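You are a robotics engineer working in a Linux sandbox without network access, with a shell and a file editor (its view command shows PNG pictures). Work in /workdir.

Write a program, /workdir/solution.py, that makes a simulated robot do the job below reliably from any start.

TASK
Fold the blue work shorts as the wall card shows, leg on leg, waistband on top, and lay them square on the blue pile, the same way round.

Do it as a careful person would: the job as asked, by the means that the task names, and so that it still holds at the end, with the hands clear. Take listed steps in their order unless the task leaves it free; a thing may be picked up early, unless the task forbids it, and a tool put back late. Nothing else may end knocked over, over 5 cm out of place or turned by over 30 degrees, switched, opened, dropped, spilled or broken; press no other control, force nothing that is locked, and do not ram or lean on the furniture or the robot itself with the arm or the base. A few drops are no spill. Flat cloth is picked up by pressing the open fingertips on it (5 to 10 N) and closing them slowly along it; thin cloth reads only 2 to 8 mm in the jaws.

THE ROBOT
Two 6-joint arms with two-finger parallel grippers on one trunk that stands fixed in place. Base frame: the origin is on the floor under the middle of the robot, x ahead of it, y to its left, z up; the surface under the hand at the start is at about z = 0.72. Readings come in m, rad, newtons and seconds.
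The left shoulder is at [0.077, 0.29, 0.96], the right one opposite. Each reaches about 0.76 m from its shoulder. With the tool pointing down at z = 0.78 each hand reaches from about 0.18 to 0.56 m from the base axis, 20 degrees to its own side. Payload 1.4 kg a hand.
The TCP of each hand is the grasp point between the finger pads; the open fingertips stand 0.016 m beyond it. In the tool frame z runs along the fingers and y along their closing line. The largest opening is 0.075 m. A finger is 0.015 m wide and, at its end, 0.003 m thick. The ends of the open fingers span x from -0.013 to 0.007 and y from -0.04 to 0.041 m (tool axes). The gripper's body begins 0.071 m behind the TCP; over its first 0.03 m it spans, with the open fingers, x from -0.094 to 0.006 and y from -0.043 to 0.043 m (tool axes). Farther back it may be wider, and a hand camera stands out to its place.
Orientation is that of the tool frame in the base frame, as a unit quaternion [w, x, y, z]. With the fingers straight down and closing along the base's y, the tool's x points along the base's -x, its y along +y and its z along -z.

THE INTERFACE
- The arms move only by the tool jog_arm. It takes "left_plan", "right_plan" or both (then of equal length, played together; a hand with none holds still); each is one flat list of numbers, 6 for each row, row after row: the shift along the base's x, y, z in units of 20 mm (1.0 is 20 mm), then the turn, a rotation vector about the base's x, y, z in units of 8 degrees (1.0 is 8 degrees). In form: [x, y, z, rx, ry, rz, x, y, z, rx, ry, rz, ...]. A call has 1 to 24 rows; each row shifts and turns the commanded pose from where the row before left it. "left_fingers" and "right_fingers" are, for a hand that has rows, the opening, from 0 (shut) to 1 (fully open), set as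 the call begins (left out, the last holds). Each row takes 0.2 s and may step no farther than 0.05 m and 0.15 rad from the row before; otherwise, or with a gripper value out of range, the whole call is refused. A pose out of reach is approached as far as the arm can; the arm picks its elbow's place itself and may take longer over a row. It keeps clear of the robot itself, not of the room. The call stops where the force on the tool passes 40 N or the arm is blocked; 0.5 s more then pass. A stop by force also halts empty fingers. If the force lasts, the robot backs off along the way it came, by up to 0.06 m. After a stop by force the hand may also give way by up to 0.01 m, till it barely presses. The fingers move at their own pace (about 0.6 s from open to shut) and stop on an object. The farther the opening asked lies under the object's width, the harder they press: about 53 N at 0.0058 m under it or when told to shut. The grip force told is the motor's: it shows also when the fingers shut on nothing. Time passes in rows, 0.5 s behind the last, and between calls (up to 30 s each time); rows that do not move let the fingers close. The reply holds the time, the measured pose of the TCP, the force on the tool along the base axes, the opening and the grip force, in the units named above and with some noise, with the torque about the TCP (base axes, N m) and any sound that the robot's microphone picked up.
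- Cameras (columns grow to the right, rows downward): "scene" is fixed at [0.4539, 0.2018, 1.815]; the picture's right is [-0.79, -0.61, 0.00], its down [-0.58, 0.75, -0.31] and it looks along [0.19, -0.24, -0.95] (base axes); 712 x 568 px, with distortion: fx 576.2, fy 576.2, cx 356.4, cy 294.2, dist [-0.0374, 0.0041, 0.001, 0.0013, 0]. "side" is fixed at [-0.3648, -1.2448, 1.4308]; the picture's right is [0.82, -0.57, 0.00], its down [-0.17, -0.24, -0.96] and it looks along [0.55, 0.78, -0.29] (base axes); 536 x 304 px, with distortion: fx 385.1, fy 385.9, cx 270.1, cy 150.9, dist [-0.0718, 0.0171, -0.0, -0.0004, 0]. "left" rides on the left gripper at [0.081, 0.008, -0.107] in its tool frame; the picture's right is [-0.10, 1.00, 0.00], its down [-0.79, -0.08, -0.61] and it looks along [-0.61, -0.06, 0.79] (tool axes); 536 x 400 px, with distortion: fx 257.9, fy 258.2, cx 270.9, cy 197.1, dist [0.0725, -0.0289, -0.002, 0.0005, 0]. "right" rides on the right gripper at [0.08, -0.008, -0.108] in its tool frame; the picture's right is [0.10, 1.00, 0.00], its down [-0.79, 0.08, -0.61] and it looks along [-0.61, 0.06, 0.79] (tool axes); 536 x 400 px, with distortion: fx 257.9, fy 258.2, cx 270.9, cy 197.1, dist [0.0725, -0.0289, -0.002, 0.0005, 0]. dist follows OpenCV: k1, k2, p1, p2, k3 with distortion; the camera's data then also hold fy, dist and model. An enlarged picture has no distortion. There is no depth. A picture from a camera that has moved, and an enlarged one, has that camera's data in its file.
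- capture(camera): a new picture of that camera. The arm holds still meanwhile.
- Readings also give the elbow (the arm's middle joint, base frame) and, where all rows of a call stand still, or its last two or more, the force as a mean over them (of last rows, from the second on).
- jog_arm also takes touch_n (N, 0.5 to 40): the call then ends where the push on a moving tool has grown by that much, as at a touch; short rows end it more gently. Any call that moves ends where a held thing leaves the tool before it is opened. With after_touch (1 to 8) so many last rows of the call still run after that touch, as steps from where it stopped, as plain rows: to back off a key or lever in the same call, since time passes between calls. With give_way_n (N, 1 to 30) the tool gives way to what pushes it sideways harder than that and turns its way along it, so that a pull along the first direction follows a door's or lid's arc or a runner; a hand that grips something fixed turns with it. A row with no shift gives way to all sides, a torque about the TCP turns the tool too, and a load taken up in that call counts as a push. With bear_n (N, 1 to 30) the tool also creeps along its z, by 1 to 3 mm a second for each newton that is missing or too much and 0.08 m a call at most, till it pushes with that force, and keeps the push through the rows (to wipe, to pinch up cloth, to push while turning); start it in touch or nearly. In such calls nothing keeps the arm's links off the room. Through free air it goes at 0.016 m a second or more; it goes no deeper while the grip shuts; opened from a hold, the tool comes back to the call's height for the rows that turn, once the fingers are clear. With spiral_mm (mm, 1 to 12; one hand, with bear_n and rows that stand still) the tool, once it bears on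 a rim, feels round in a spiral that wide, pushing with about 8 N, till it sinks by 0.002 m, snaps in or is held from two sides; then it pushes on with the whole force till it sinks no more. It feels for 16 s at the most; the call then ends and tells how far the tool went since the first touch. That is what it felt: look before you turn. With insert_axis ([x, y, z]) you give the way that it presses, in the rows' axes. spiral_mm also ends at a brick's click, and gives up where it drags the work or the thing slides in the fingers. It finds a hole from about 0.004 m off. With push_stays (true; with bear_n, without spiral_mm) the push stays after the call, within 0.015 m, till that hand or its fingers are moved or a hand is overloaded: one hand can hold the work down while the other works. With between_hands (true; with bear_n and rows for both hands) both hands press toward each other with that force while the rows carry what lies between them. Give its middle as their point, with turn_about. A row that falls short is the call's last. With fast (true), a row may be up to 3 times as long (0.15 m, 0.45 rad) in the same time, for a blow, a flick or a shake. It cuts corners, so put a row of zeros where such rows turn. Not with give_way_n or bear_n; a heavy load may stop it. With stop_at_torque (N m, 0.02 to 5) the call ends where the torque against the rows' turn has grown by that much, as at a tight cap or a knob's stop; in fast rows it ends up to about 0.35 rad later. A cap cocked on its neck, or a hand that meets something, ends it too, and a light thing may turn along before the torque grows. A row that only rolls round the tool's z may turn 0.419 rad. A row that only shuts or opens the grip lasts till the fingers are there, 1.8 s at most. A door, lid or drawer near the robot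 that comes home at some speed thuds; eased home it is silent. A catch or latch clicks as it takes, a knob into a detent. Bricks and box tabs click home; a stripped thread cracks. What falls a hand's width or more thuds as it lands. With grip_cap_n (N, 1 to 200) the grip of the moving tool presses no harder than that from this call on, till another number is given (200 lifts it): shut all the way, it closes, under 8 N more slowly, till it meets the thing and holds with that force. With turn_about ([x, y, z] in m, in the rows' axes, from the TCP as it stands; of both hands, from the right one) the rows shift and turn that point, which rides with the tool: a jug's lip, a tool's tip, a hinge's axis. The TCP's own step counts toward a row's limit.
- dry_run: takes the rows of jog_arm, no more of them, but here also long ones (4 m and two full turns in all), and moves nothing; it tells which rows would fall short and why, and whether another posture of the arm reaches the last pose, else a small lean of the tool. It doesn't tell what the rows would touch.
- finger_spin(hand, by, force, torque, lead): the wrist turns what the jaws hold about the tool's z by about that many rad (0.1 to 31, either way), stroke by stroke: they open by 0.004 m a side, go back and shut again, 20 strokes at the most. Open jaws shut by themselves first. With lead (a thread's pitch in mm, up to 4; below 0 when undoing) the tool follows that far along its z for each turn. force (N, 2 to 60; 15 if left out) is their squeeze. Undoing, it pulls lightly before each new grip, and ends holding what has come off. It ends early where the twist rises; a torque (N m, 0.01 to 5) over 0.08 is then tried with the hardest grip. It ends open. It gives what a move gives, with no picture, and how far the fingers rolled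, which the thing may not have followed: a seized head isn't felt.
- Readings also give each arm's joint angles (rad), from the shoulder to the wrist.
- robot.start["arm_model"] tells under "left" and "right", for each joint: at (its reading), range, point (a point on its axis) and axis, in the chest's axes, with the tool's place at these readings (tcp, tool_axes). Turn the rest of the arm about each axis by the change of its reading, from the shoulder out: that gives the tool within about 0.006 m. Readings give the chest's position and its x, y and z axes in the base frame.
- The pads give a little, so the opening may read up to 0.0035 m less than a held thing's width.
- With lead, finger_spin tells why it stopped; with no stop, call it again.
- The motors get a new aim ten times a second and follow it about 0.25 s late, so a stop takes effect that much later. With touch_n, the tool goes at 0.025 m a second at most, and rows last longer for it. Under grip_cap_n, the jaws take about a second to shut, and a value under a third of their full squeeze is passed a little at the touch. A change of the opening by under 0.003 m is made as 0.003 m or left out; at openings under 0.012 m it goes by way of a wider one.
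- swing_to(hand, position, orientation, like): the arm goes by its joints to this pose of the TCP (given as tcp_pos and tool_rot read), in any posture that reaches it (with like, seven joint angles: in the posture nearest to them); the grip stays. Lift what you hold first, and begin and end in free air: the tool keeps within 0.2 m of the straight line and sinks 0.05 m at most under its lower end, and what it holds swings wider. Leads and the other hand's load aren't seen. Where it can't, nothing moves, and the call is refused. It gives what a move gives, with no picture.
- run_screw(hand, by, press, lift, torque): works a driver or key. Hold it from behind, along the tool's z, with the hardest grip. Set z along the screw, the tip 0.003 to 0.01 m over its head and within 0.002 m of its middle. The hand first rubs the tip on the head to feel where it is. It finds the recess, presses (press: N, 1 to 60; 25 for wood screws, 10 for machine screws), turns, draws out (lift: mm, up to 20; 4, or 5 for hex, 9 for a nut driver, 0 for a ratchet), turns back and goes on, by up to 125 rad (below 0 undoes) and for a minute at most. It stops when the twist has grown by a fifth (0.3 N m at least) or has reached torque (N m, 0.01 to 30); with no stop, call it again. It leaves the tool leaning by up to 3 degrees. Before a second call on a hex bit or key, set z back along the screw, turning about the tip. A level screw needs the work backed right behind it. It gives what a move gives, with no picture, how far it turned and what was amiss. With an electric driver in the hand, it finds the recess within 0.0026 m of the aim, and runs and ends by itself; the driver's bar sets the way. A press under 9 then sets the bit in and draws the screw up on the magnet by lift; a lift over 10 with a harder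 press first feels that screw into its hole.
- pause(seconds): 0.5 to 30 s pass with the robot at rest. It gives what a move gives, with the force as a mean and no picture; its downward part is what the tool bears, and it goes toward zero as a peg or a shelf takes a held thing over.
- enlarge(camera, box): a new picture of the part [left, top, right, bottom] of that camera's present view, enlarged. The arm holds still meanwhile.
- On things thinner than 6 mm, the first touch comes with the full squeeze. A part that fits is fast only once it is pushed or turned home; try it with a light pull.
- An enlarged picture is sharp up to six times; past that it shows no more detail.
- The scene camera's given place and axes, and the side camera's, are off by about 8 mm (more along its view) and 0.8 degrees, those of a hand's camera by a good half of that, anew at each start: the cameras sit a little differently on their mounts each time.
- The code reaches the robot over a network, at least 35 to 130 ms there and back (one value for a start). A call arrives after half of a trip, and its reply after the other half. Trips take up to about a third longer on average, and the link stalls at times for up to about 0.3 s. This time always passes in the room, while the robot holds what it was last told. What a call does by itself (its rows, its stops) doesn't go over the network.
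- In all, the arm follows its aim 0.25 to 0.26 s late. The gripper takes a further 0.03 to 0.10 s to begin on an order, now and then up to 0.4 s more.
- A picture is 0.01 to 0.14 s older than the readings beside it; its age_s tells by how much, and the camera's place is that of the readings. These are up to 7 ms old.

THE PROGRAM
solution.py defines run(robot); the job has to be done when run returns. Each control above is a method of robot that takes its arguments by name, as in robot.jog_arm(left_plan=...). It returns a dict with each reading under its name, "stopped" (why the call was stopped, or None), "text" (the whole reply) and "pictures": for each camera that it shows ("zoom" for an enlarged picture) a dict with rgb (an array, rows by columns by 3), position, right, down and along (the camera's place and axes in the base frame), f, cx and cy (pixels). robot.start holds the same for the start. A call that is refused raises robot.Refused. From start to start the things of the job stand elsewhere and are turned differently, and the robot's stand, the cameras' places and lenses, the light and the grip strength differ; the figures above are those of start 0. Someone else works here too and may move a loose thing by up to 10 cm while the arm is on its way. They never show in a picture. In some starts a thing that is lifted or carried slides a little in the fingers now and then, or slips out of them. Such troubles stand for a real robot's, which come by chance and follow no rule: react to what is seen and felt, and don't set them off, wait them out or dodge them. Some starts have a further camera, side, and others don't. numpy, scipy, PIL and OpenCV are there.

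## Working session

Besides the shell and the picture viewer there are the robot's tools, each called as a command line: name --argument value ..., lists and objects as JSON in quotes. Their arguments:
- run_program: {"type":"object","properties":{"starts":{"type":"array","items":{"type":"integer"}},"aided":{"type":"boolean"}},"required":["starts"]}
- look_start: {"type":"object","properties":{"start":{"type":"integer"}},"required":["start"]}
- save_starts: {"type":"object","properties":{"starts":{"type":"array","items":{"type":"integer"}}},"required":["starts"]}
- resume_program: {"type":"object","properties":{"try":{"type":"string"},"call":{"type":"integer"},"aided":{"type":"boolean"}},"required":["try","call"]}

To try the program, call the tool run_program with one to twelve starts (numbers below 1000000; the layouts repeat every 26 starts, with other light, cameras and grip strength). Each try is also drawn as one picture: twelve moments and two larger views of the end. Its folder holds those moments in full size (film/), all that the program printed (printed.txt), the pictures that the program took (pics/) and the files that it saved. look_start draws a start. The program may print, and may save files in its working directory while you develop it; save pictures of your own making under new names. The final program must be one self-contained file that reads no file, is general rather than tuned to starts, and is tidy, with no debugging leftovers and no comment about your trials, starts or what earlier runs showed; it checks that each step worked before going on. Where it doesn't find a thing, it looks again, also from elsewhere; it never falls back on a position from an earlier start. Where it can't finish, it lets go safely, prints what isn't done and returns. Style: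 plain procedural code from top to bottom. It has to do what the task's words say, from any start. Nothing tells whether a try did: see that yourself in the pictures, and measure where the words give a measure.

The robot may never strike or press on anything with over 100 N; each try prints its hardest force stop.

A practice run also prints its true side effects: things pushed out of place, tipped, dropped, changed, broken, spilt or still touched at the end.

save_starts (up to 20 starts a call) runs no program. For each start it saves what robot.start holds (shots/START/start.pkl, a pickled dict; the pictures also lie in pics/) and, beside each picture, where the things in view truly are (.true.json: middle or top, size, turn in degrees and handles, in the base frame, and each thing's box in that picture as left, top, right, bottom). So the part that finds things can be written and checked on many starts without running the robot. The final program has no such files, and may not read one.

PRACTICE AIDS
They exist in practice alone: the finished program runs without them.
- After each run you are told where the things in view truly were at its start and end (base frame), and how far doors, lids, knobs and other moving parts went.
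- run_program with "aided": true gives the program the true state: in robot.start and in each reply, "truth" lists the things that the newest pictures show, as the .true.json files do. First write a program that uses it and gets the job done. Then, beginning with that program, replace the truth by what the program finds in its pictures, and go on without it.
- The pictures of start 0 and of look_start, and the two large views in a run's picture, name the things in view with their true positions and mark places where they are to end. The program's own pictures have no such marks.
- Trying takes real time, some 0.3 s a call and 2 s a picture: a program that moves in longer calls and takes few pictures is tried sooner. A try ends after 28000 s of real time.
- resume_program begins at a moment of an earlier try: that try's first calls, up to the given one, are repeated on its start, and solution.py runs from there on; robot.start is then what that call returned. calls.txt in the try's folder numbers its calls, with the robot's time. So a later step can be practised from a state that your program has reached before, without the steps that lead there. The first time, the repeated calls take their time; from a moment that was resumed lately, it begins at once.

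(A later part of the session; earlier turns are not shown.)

```bash
cd /workdir && cat src/c_steps.py
```

```text
# ---------------------------------------------------------------- small actions

def look(cameras=('scene', 'left', 'right')):
    return [see(camera) for camera in cameras]


def overview():
    """Poses high over the table's near edge from which the hands' cameras see the work."""
    return {hand: pose((0.255, 0.26 * side), 0.33, -30 * side, (20, -25 * side))
            for hand, side in SIDE.items()}


def stand_back(hands=HANDS):
    """Take the hands up, back along the table and then out to the overview."""
    goal = {hand: overview()[hand] for hand in hands}
    up = {hand: (np.r_[tips[:2], max(tips[2], TABLE + 0.12)], tool) for hand, (tips, tool) in aimed(hands).items()}
    back = {hand: (np.r_[0.32, (2 * up[hand][0][1] + tips[1]) / 3, TABLE + 0.26], tool) for hand, (tips, tool) in goal.items()}
    move([up, back, goal], fingers=1)
    take_stock(hands)


def hover(poses, fingers):
    """Bring the hands over these poses, from above."""
    if not move([raised(poses, 0.14), raised(poses, 0.07)], fingers=fingers):
        raise Trouble('the hands did not get over the cloth')


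def approach(places, find, poses_at, fingers):
    """Hover over a thing and look again, until it is seen to lie where the hands are.  Gives its places."""
    for _ in range(4):
        hover(poses_at(places), fingers)
        seen = find(look(), places)
        if any(place is None for place in seen):
            stand_back()
            seen = find(look(), places)
            if any(place is None for place in seen):
                raise Trouble('the shorts are not to be seen as they should lie')
        elif all(np.linalg.norm(poses_at(seen)[hand][0] - old[0]) < 0.025 for hand, old in poses_at(places).items()):
            return seen
        places = seen
    raise Trouble('the shorts do not lie still')


def press(poses, depth):
    """Set the fingertips on the cloth and bear on it by aiming this much deeper."""
    take_stock(poses)
    move([raised(poses, 0.03), raised(poses, -depth)], step=0.014)
    lacking = {hand: depth + 0.003 - (where(hand)[0][2] - state['aim'][hand][0][2]) for hand in poses}
    if max(abs(value) for value in lacking.values()) > 0.003:
        for hand in poses:
            tcp, tool = state['command'][hand]
            state['command'][hand] = tcp + np.clip(lacking[hand], -0.012, 0.012) * UP, tool
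        move([aimed(poses)])


def pinch(poses, opening, depth):
    """Press the open fingertips on the cloth and close them along it."""
    move([raised(poses, 0.05)], fingers=opening)
    press(poses, depth)
    move([aimed(poses)] * 2, fingers=0, grip_cap_n=50)


def slide(way, depth):
    """Press shut fingers on the cloth at the first poses and take it along through the others."""
    press(way[0], depth)
    arrived = move([raised(poses, -depth) for poses in way[1:]], step=0.03)
    move([raised(aimed(way[0]), 0.07)], step=0.025)
    return arrived


# ---------------------------------------------------------------- the steps

BODY = (0.22, 0.6, -0.4, 0.12)
INNER_LEG = (-0.1, 0.175, 0.0, 0.22)
CORNERS = {'left': (0.37, 0.6, 0.07, 0.4), 'right': (-0.1, 0.16, 0.2, 0.4)}
GRIPS = {'left': np.array([0.451, 0.190]), 'right': np.array([0.035, 0.3075])}
LANDINGS = {'left': np.array([0.451, -0.182]), 'right': np.array([0.030, -0.297])}
RIDGE = np.array([0.203, -0.140])
HITCH = np.array([-0.113, 0.135])
TOW_LINE, TOW_LENGTH = 122, 0.2
RIDGE_PINCH = [1, 0.008]
PACKET = [(FOLDED_CUT, 0.005), (FOLDED_CUT, 0.018)]


def survey():
    """Find the shorts and the pile, and calibrate arms and cameras on them."""
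    views = look(HANDS)
    move([overview()], fingers=1)
    views += look()
    shorts = search([views[2]], SPREAD, np.array([0.24, 0.0, 0.0]), 0.25, 24)
    for u, v, height, yaw, lean in ((0.08, 0.24, 0.29, -90, 18), (0.2, 0.18, 0.24, -90, 25), (0.22, 0.18, 0.09, -90, 15),
                                    (0.09, 0.20, 0.13, 0, 0)):
        spots = {hand: np.clip(on_table(shorts, (u, v * side)), (0.3, -0.34), (0.47, 0.34)) for hand, side in SIDE.items()}
        move([{hand: pose(spots[hand], height, yaw * side, (lean, 0)) for hand, side in SIDE.items()}])
        views += look(HANDS)
    (shorts,), _ = adjust(views, [(SPREAD, shorts)], (8, 3))
    pile = np.r_[on_table(shorts, (0.2, 0.55)), shorts[2]]
    move([{'left': pose((0.26, pile[1] - 0.1), 0.31, 35, (18, 30)), 'right': watch_pose(pile)}])
    views += look()
    move([{'left': pose((0.29, pile[1] - 0.15), 0.31, 80, (20, 25))}])
    views += look(['left'])
    pile = locate(views[-4:], PILE, pile, 0.2, 30)
    if pile is None:
        raise Trouble('the pile was not found')
    (shorts, pile), fits = adjust(views, [(SPREAD, shorts), (PILE, pile)], (2, 0.7))
    state['home'], state['pile'] = shorts, pile
    stand_back()


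def watch_pose(pile):
    """Where the right hand's camera sees the pile and the table before it."""
    return pose((0.38, min(0.08, pile[1] - 0.48)), 0.31, 75, (28, 65))


def turn_shorts(shorts):
    """Give the spread shorts a quarter turn, so that their left side lies toward the robot."""
    home = state['home']
    goal = on_table(home, CROTCH)
    goal += np.clip((0.47, -0.04) - goal, (-0.02, -0.03), (0.07, 0.02))
    grips = {'left': (0.37, 0.18), 'right': (0.15, -0.205)}

    def poses_at(places, s=0):
        crotch = on_table(places[0], CROTCH)
        spot = crotch + (goal - crotch) * s ** 3 + (0, 0.035 * np.sin(np.pi * s))
        place = placed(CROTCH, spot, places[0][2] + (home[2] + 94 - places[0][2]) * s)
        return {hand: pose(on_table(place, grips[hand]), 0, yaw) for hand, yaw in (('left', 55 * s - 115), ('right', 90 * s))}

    places = approach([shorts], lambda views, old: [locate(views, SPREAD, old[0])], poses_at, 0)
    slide([poses_at(places, s) for s in np.linspace(0, 1, 13)], 0.007)
    stand_back()
    return placed(CROTCH, goal, home[2] + 88)


def bring_leg(body):
    """Draw the left leg, which lags in the turn, into line, and push its corner in to where a hand can pinch it."""
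    nearest = max(0.235, state['home'][0])
    views = look()
    body = locate(views, SPREAD, body, part=BODY)
    if body is None:
        raise Trouble('the turned shorts were not found')
    crotch = on_table(body, CROTCH)
    leg = locate(views, SPREAD, placed(CROTCH, crotch, body[2] - 25), 0.04, 34, INNER_LEG)
    if leg is None:
        raise Trouble('the left leg was not found')
    if leg[2] < body[2] - 6:
        grip = next(((0.04, v) for v in np.arange(0.22, 0.08, -0.01) if on_table(leg, (0.04, v))[0] > nearest + 0.01), (0.04, 0.08))
        root = on_table(leg, CROTCH)
        way = [{'left': pose(on_table(body, (0.41, 0.08)), 0, -70),
                'right': pose(on_table(placed(CROTCH, root + (crotch - root) * s, leg[2] + (body[2] + 3 - leg[2]) * s), grip), 0, 88)}
               for s in np.linspace(0, 1, 6)]
        hover(way[0], 0)
        slide(way, 0.007)
        stand_back()
        views = look()
    corner = locate(views, SPREAD, body, 0.05, 14, INNER_LEG)
    if corner is None:
        corner = body
    for _ in range(3):
        push = nearest - on_table(corner, HEM_CORNER)[0]
        if push < 0.01:
            break
        push = max(push, 0.04)
        grip = next(((0.05, v) for v in np.arange(0.27, 0.1, -0.01) if on_table(corner, (0.05, v))[0] > nearest - 0.015), (0.05, 0.1))
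        spot = on_table(corner, grip)
        way = [{'right': pose(spot + shift, 0, 88, (6, 180))} for shift in ((0, 0), (push + 0.015, 0.1 * push))]
        hover(way[0], 0)
        slide(way, 0.007)
        stand_back()
        views = look()
        corner = locate(views, SPREAD, placed(grip, spot + (push + 0.01, 0), corner[2] + 8), 0.06, 24, CORNERS['right'])
        if corner is None:
            raise Trouble('the corner of the left leg was not found')
    return body, corner


def fold_leg_on_leg(body, corner):
    """Take the left side by waistband and hem, draw the shorts near, and lay the left half on the right."""
    def find(views, places):
        return [locate(views, SPREAD, place, 0.06, 14, CORNERS[hand]) for hand, place in zip(HANDS, places)]

    def poses_at(places):
        return {'left': pose(on_table(places[0], GRIPS['left']), 0, places[0][2] - 180),
                'right': pose(on_table(places[1], GRIPS['right']), 0, np.clip(places[1][2], 80, 90 + 300 * max(0, on_table(places[1], GRIPS['right'])[0] - 0.235)))}

    places = approach([body, corner], find, poses_at, 0.6)
    pinch(poses_at(places), 0.6, 0.004)
    waist = state['aim']['left'][0][:2]
    span = np.linalg.norm(GRIPS['left'] - GRIPS['right']) - 0.004
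    back = max(0.225, state['home'][0] - 0.06)

    def held(x_left, z_left, lean_left, x_right, z_right, lean_right):
        y = waist[1] - np.sqrt(span ** 2 - (z_left - z_right) ** 2 - (x_left - x_right) ** 2)
        return {'left': pose((x_left, waist[1]), z_left, -90, (lean_left, 0)),
                'right': pose((x_right, y), z_right, 90, (lean_right, 0))}

    x = state['aim']['right'][0][0]
    move([held(waist[0] + 0.01, 0.03, -10, x + 0.015, 0.04, -10), held(waist[0], 0.10, -20, x + 0.01, 0.18, -15),
          held(back + 0.06, 0.16, -10, back + 0.01, 0.27, 5), held(back + 0.05, 0.22, 0, back, 0.35, 15)], step=0.03)
    guess = placed(CROTCH, np.array([back + 0.1, waist[1] - 0.26]), 96)
    lower = locate(look(), SPREAD, guess, part=(-0.1, 0.6, -0.4, -0.08))
    if lower is None:
        raise Trouble('the right half was not found')

    def over(places, share, z_left, z_right, lean_left, lean_right):
        spots = {hand: on_table(place, LANDINGS[hand] * (1, share)) for hand, place in zip(HANDS, places)}
        return {'left': pose(spots['left'], z_left, places[0][2] - 180, (lean_left, 0)),
                'right': pose(spots['right'], z_right, places[1][2], (lean_right, 0))}

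    places = [lower, lower]
    move([over(places, 0, 0.17, 0.29, -10, 10), over(places, 0.5, 0.11, 0.18, -20, 10),
          over(places, 0.85, 0.05, 0.065, -25, 0)], step=0.03)
    views = look()
    for k, hand in enumerate(HANDS):
        u_from, u_to, v_from, v_to = CORNERS[hand]
        seen = locate(views, SPREAD, lower, 0.03, 6, (u_from, u_to, -v_to, -v_from))
        places[k] = lower if seen is None else seen
    take_stock(HANDS)
    move([over(places, 1, 0.016, 0.016, -25, 0)], step=0.015)
    move([{hand: (tips + (0.005, 0, 0), tool) for hand, (tips, tool) in aimed(HANDS).items()}], fingers=0.25)
    move([{hand: (tips + (0.015, 0, 0.05), tool) for hand, (tips, tool) in aimed(HANDS).items()}], step=0.015)
    stand_back()
    strip = locate(look(), STRIP, lower, 0.05, 10)
    if strip is None:
        raise Trouble('the legs do not lie on each other')
    return strip


def turn_strip(strip):
    """Turn the folded shorts back, so that their hems lie toward the robot again."""
    pile = state['pile']
    goal = np.array([np.clip(state['home'][0] + 0.18, 0.43, 0.46), min(0.06, pile[1] - 0.35)])
    grips = {'left': ((0.35, -0.05), -50), 'right': ((0.07, -0.23), 38)}

    def poses_at(places, s=0):
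        start, heading = on_table(places[0], RIDGE), places[0][2] + (-20 - places[0][2]) * s
        spot = start + (goal - start) * s
        if s > 0:               # keep the waistband's corner off the pile
            spot[1] = min(spot[1], pile[1] - 0.485 + 0.003 * max(0, 50 - heading))
        place = placed(RIDGE, spot, heading)
        return {hand: pose(on_table(place, grip), 0, 0.8 * heading + yaw, (12 * s, -90 * SIDE[hand]))
                for hand, (grip, yaw) in grips.items()}

    for _ in range(3):
        places = approach([strip], find_strip, poses_at, 0)
        slide([poses_at(places, s) for s in np.linspace(0, 1, 15)], 0.006)
        stand_back()
        strip = locate(look(), STRIP, placed(RIDGE, goal, -12), 0.1, 40)
        if strip is None:
            raise Trouble('the folded shorts were lost from sight in the turn')
        if strip[2] < 0:
            return strip
    raise Trouble('the folded shorts do not turn')


def find_strip(views, places):
    return [locate(views, STRIP, places[0])]


def on_ridge(middle, heading, height, lean):
    """Both hands on the line of the second fold, their fingers closing across it."""
    return {hand: pose(middle + spin(heading) @ (0, 0.105 * SIDE[hand]), height, heading + 90, (tilt, heading + 90), (lean, heading))
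            for hand, tilt in (('left', -5), ('right', 20))}


def fold_in_half(strip):
    """Lift the shorts by the line of the fold and lay them down with the legs under the waistband.

    The left hand keeps hold of its corner.
    """
    def poses_at(places):
        return on_ridge(on_table(places[0], RIDGE), places[0][2], 0, 0)

    places = approach([strip], find_strip, poses_at, 1)
    pinch(poses_at(places), *RIDGE_PINCH)
    middle, start = on_table(places[0], RIDGE), places[0][2]
    hitch, heading = on_table(state['pile'], (-0.04, -0.35)), state['pile'][2] - 23
    end = np.r_[np.clip(hitch[0], 0.38, 0.40), min(hitch[1], 0.25)] - spin(heading) @ (0, 0.105)

    def along(s, height, lean):
        return on_ridge(end + spin(heading) @ (s, 0), heading, height, lean)

    move([on_ridge(middle + (0.01, 0), start, 0.10, 8), on_ridge(middle + (0.04, 0), (start + heading) / 2, 0.21, 30),
          along(0.24, 0.32, 52), along(0.31, 0.32, 60)], step=0.035)
    look(['scene'])
    move([along(0.32, 0.29, 60), along(0.26, 0.255, 55), along(0.235, 0.21, 50), along(0.15, 0.16, 40),
          along(0.07, 0.09, 35), along(0, 0.04, 30)], step=0.025)
    move([aimed(['right'])], fingers=0.6)
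    move([{'right': along(-0.02, 0.06, 20)['right']}, {'right': along(-0.02, 0.14, 5)['right']},
          {'right': pose(end + (0, -0.2), 0.28, 70, (20, 60))}, {'right': watch_pose(state['pile'])}])
    return placed(HITCH, where('left')[0][:2], heading)


def trail(path, heading):
    """The headings that the folded shorts take as their corner is drawn along a path."""
    headings = [heading]
    for step in np.diff(path, axis=0):
        slant = np.radians(direction(step) - headings[-1] - TOW_LINE)
        headings.append(headings[-1] + np.degrees(np.linalg.norm(step) / TOW_LENGTH * np.sin(slant)))
    return np.array(headings)


def lay_on_pile(packet):
    """Draw the folded shorts by their raised corner onto the pile, on a curve that leaves them square."""
    pile = state['pile']

    def towing(spot, heading, height, lean, tilt):
        return {'left': pose(on_table(pile, spot), height, pile[2] + heading + 90, (tilt, pile[2] + heading + 90), (lean, pile[2] + heading))}

    take_stock(['left'])
    start, entry = in_own(pile, where('left')[0][:2]), np.array([0.055, -0.12])
    s = np.linspace(0, 1, 13)[:, None]
    path = np.vstack([(start + (entry - start) * s)[:-1:2], (1 - s) ** 2 * entry + 2 * s * (1 - s) * np.array([0.06, 0.075]) + s ** 2 * HITCH])
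    headings = trail(path, packet[2] - pile[2])
    look()
    for first, last in ((1, 6), (7, 10), (11, 14), (15, 18)):
        move([towing(path[k], headings[k], np.interp(k, [0, 2, 14, 18], [0.04, 0.085, 0.085, 0.06]), 30 - 0.6 * k,
                     np.interp(k, [0, 8, 14], [-5, 20, 38])) for k in range(first, last + 1)], step=0.03)
        if last == 18:
            take_stock(['left'])
            move([towing(HITCH, 0, 0.05, 20, 38)])
        look()
    move([aimed(['left'])], fingers=0.6)
    move([towing(HITCH + (-0.015, -0.025), 0, 0.10, 10, 33), towing(HITCH + (0, -0.12), 0, 0.2, 0, 15),
          {'left': pose((0.26, pile[1] - 0.1), 0.31, 35, (18, 30))}])
    look()


def run(robot):
    begin(robot)
    survey()
    body = turn_shorts(state['home'])
    body, corner = bring_leg(body)
    strip = fold_leg_on_leg(body, corner)
    strip = turn_strip(strip)
    lay_on_pile(fold_in_half(strip))


def begin(robot):
    state.update(robot=robot, reply=robot.start, model=robot.start['arm_model'], chest=np.array(robot.start['chest position']),
                 errors={camera: np.zeros(12) for camera in ('scene',) + HANDS}, blue={}, aim={}, command={},
                 home=np.zeros(3))
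    take_stock(HANDS)
```

```bash
cd /workdir && cat dev/mk.py && cat dev/fin.py && cat dev/k8.py && cat dev/top.py && cat dev/off.py && cat dev/view.py && ls runs | tail -30
```

```text
import sys,glob,pickle,base64,os
# mk.py final | dev [entry.py] [RUN:CALL ...]
core=''.join(open(f).read() for f in sorted(glob.glob('/workdir/src/*.py')))
a=sys.argv[1:]
if a[0]=='final': out=core
else:
    out=core+open('/workdir/dev/dbg.py').read(); res=[]
    kf='/workdir/dev/keys.pkl'; K=pickle.load(open(kf,'rb')) if os.path.exists(kf) else {}
    for d in os.listdir('/workdir/shots'):
        if int(d) not in K: st=pickle.load(open(f'/workdir/shots/{d}/start.pkl','rb')); K[int(d)]=st['left_joint angles']+st['right_joint angles']+st['left_wrist_force']+st['right_wrist_force']+list(st['pictures']['scene']['position'])
    pickle.dump(K,open(kf,'wb')); K={k:[round(float(x),3) for x in v] for k,v in K.items()}
    out+=f'''
KEYS={K}
def start_number():
    st=state['robot'].start; v=np.r_[st['left_joint angles'],st['right_joint angles'],st['left_wrist_force'],st['right_wrist_force'],st['pictures']['scene']['position']]
    return min(KEYS,key=lambda k:(np.abs(v-KEYS[k])*np.r_[[1]*14,[0.002]*6,[1]*3]).sum())
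'''
    for x in a[1:]:
        if x.endswith('.py'): out+='\n'+open(x).read()
        else:
            run,n=x.split(':'); L=pickle.load(open(f'/workdir/runs/{run}/log.pkl','rb')); res.append((int(n),)+L['states'][int(n)])
    if res: out+='\nRESUME='+repr(base64.b64encode(pickle.dumps(res)))+'\n'
open('/workdir/solution.py','w').write(out); compile(out,'s','exec')
exec(open('/workdir/dev/top.py').read())
import re
ims=[]
for d in sorted(glob.glob(f'/workdir/runs/{sys.argv[1]}_*'),key=lambda s:int(s.split('start')[1])):
    r=d.split('/')[-1]; T=open(d+'/log.txt').read().split('\n')
    lay=[l for l in T if 'LAYERS' in l]; w=[l.split('w=')[1] for l in T if re.match(r'#\d+ pinch',l)]
    print(r.split('start')[1],*[l for l in T if 'VARIANT' in l],'w',[round(float(x)*1e3,1) for x in w if float(x)<0.02],'headings',[l.split('heading ')[1].split()[0] for l in lay])
    for l in lay[:1]+lay[-1:]: print('    ',l.split('LAYERS')[1])
    n=scenes(r)[-1]; views_of(r,[n]); c=state['pile'][:2]
    if '-s' not in sys.argv and lay: n+=1
    ims.append(draw(r,n,[(FOLDED_CUT,state['pile'])],centre=c if lay else (0.5,0),half=0.24 if lay else 0.48,res=0.0016 if lay else 0.0032,z=0.045 if lay else 0.01))
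grid(ims,6)
exec(open('/workdir/dev/top.py').read())
import re
for r in sys.argv[1:]:
    T=open(f'/workdir/runs/{r}/log.txt').read().split('\n'); lay=[l for l in T if 'LAYERS' in l]; pk=[l for l in T if 'PACKET' in l]; print(r)
    for a,b in zip(lay,pk):
        n=int(a[1:].split()[0]); h=np.array(re.search(r'hitch \[(.*?)\]',a)[1].split(),float)/1e3; rel=np.array(re.search(r'rel \[(.*?)\]',b)[1].split(),float)*[1e-3,1e-3,1]
        V=views_of(r,[n-2,n-1,n]); P=state['pile']; true=np.r_[on_table(P,rel[:2]),P[2]+rel[2]]; out=[]
        if h[1]<0 and rel[1]<-0.1:
          for vs in (V,V[:1],V[1:]):
            e=locate(vs,PACKET,true+(0.01,0.01,3),0.05,16); out.append('None' if e is None else (np.r_[in_own(true,e[:2])*1e3,e[2]-true[2]]).round())
        print('  ',n,'hitch',h,'rel',rel,'own hitch',(in_own(rel,h)*1e3).round(),*out)
"top.py RUN_startS:n[:shape:x,y,th] ...  calibrated top-down crops with truth corners"
exec(open('/workdir/dev/off.py').read())
def top(v,cx,cy,half=0.3,res=0.0014,z=0.012):
    n=int(2*half/res); g=half-res*np.arange(n); X,Y=np.meshgrid(cx+g,cy+g,indexing='ij'); pos,ax=viewpoint(v,state['errors'])
    a=(np.c_[X.ravel(),Y.ravel(),np.full(X.size,TABLE+z)]-pos)@ax; f=a[:,:2]/np.maximum(a[:,2:],1e-3); r2=(f**2).sum(1,keepdims=True)
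    px=f*(1+v['bend'][0]*r2+v['bend'][1]*r2**2)@v['lens'][:2,:2]+v['lens'][:2,2]; px[r2[:,0]>2]=-1; px=px.reshape(n,n,2).astype(np.float32)
    rgb=v['rgb'].astype(float); m=v['labels']>0; k=95/np.median(rgb[m].mean(1)) if m.any() else 1
    im=cv2.remap(np.clip(rgb[:,:,::-1]*k,0,255).astype(np.uint8),px[...,0],px[...,1],cv2.INTER_CUBIC)
    to=lambda p:(int((half-(p[1]-cy))/res),int((half-(p[0]-cx))/res))
    return im,to
def draw(run,n,places=(),centre=None,half=0.3,res=0.0014,z=0.012):
    v=views_of(run,[n])[0]; t=[t for p in LOG['pics'] if 0<=p['n']-n<=2 for t in p['truth'] or [] if 'own_corners' in t]; fr=LOG.get('frame')
    c=centre if centre is not None else on_table(fr,t[0]['centre'][:2])
    im,to=top(v,*c,half,res,z)
    if t:
        for p,col in zip(on_table(fr,np.array(t[0]['own_corners'])[:,:2]),[(0,255,255),(255,255,0)]*1+[(255,255,0),(0,255,255)]): cv2.circle(im,to(p),3,col,-1)
    for o,pl in places:
        if pl is not None:
            for p in on_table(pl,rim(o)[0]): cv2.circle(im,to(p),1,(0,0,255),-1)
    cv2.putText(im,run.split('start')[1]+' #%d'%n+v['camera'][0],(3,16),0,0.55,(0,0,255),2); return im
def grid(ims,cols):
    ims=ims+[ims[0]*0]*(-len(ims)%cols); cv2.imwrite('/workdir/out/a.png',np.vstack([np.hstack(ims[k:k+cols]) for k in range(0,len(ims),cols)]))
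def scenes(run):
    L=pickle.load(open(f'/workdir/runs/{run}/log.pkl','rb')); return [p['n'] for p in L['pics'] if p['cam']=='scene']
def located(run,who):
    import re
    out=[]
    for l in open(f'/workdir/runs/{run}/log.txt'):
        m=re.match(r'#(\d+) locate (\S+) .*guess \[(.*?)\] -> (?:\[(.*?)\]|None)',l)
        if m and m[2]==who: out.append((int(m[1]),np.array((m[4] or m[3]).split(),float)))
    return out
"offline replay of the views of a run"
import sys,glob,pickle; sys.path.insert(0,'/workdir/dev')
exec(''.join(open(f).read() for f in sorted(glob.glob('/workdir/src/*.py'))))
np.set_printoptions(precision=3,suppress=True,linewidth=200)
class Rep:
    def capture(s,camera): return {'pictures':{camera:s.p}}
def views_of(run,ns):
    global LOG
    LOG=pickle.load(open(f'/workdir/runs/{run}/log.pkl','rb')); out=[]; r=Rep()
    for p in LOG['pics']:
        if p['n'] in ns:
            state.update(LOG['states'][p['n']][0],robot=r,reply=p['reply']); r.p=dict(p['pic'],rgb=cv2.imdecode(p['pic']['rgb'],1)); v=see(p['cam']); v['rgb']=r.p['rgb']; v['n']=p['n']; out.append(v)
    return out
def paint(v,shapes=()):
    im=cv2.convertScaleAbs(v['rgb'][:,:,::-1],alpha=190/np.percentile(v['rgb'],90)).astype(float)
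    im[v['labels']>0]=im[v['labels']>0]*0.7+[70,0,0]; im[v['labels']<0]=im[v['labels']<0]*0.7+[0,60,0]; im=np.ascontiguousarray(im.astype(np.uint8))
    pos,ax=viewpoint(v,state['errors'])
    for shape,place in shapes:
        if place is None: continue
        for o,h in shape:
            P=on_table(place,rim(o)[0]); a=(np.c_[P,np.full(len(P),TABLE+h)]-pos)@ax; a=a[(a[:,2]>0.02)&(np.hypot(a[:,0],a[:,1])<1.4*a[:,2])]
            if len(a):
                for x,y in cv2.projectPoints(a,np.zeros(3),np.zeros(3),v['lens'],v['bend'])[0][:,0]: cv2.circle(im,(int(x),int(y)),1,(0,0,255),-1)
    cv2.putText(im,'#%d'%v['n'],(3,16),0,0.55,(0,0,255),2); return im
def sheet(ims,cols,w=600):
    ims=[cv2.resize(i,(w,int(w*0.78)),interpolation=cv2.INTER_AREA) for i in ims]; ims+=[ims[0]*0]*(-len(ims)%cols)
    cv2.imwrite('/workdir/out/a.png',np.vstack([np.hstack(ims[k:k+cols]) for k in range(0,len(ims),cols)]))
import sys,glob; sys.path.insert(0,'/workdir/dev')
from data import *
# view.py RUN[_startS] cam(s|l|r|L|R) n1,n2|last|all cols [x0 x1 y0 y1 res]   (lower case: top-down, upper case: raw)
ims=[]; a=sys.argv[1:]
b=list(map(float,a[4:9])) if len(a)>4 else [0.1,0.9,-0.5,0.8,0.003]
for run in sorted(glob.glob(f'/workdir/runs/{a[0]}*') if '_' not in a[0] else [f'/workdir/runs/{x}' for x in a[0].split(',')],key=lambda s:int(s.split('start')[1].split('_')[0])):
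    L=pickle.load(open(run+'/log.pkl','rb'))
    ps=[p for p in L['pics'] if p['cam'][0] in a[1].lower()]
    if a[2].startswith('last'): ps=ps[-int(a[2][4:] or 1):]
    elif '-' in a[2]: lo,hi=map(int,a[2].split('-')); ps=[p for p in ps if lo<=p['n']<=hi]
    elif a[2]!='all': ps=[p for p in ps if p['n'] in map(int,a[2].split(','))]
    for p in ps:
        c=dict(p['pic']); c['rgb']=cv2.imdecode(c['rgb'],1); g=190/np.percentile(c['rgb'],90)
        if p['cam'][0] in a[1]: o=ortho(c,z=0.727,x=b[:2],y=b[2:4],res=b[4],gain=g)
        else: o=cv2.convertScaleAbs(c['rgb'][:,:,::-1],alpha=g); w=1850//int(a[3]); o=cv2.resize(o,None,fx=w/o.shape[1],fy=w/o.shape[1],interpolation=cv2.INTER_AREA)
        o=np.ascontiguousarray(o); cv2.putText(o,run.split('start')[1]+' #%d'%p['n']+p['cam'][0],(3,16),0,0.55,(0,0,255),2); ims.append(o)
tile(ims,int(a[3]))
023_start5
023_start57
023_start83
024_start0
024_start15
024_start19
024_start4
024_start5
024_start7
025_start0
025_start15
025_start19
025_start4
025_start5
025_start7
026_start19
027_start19
028_start19
029_start0
029_start1
029_start11
029_start12
029_start15
029_start16
029_start19
029_start2
029_start3
029_start4
029_start5
029_start7
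```

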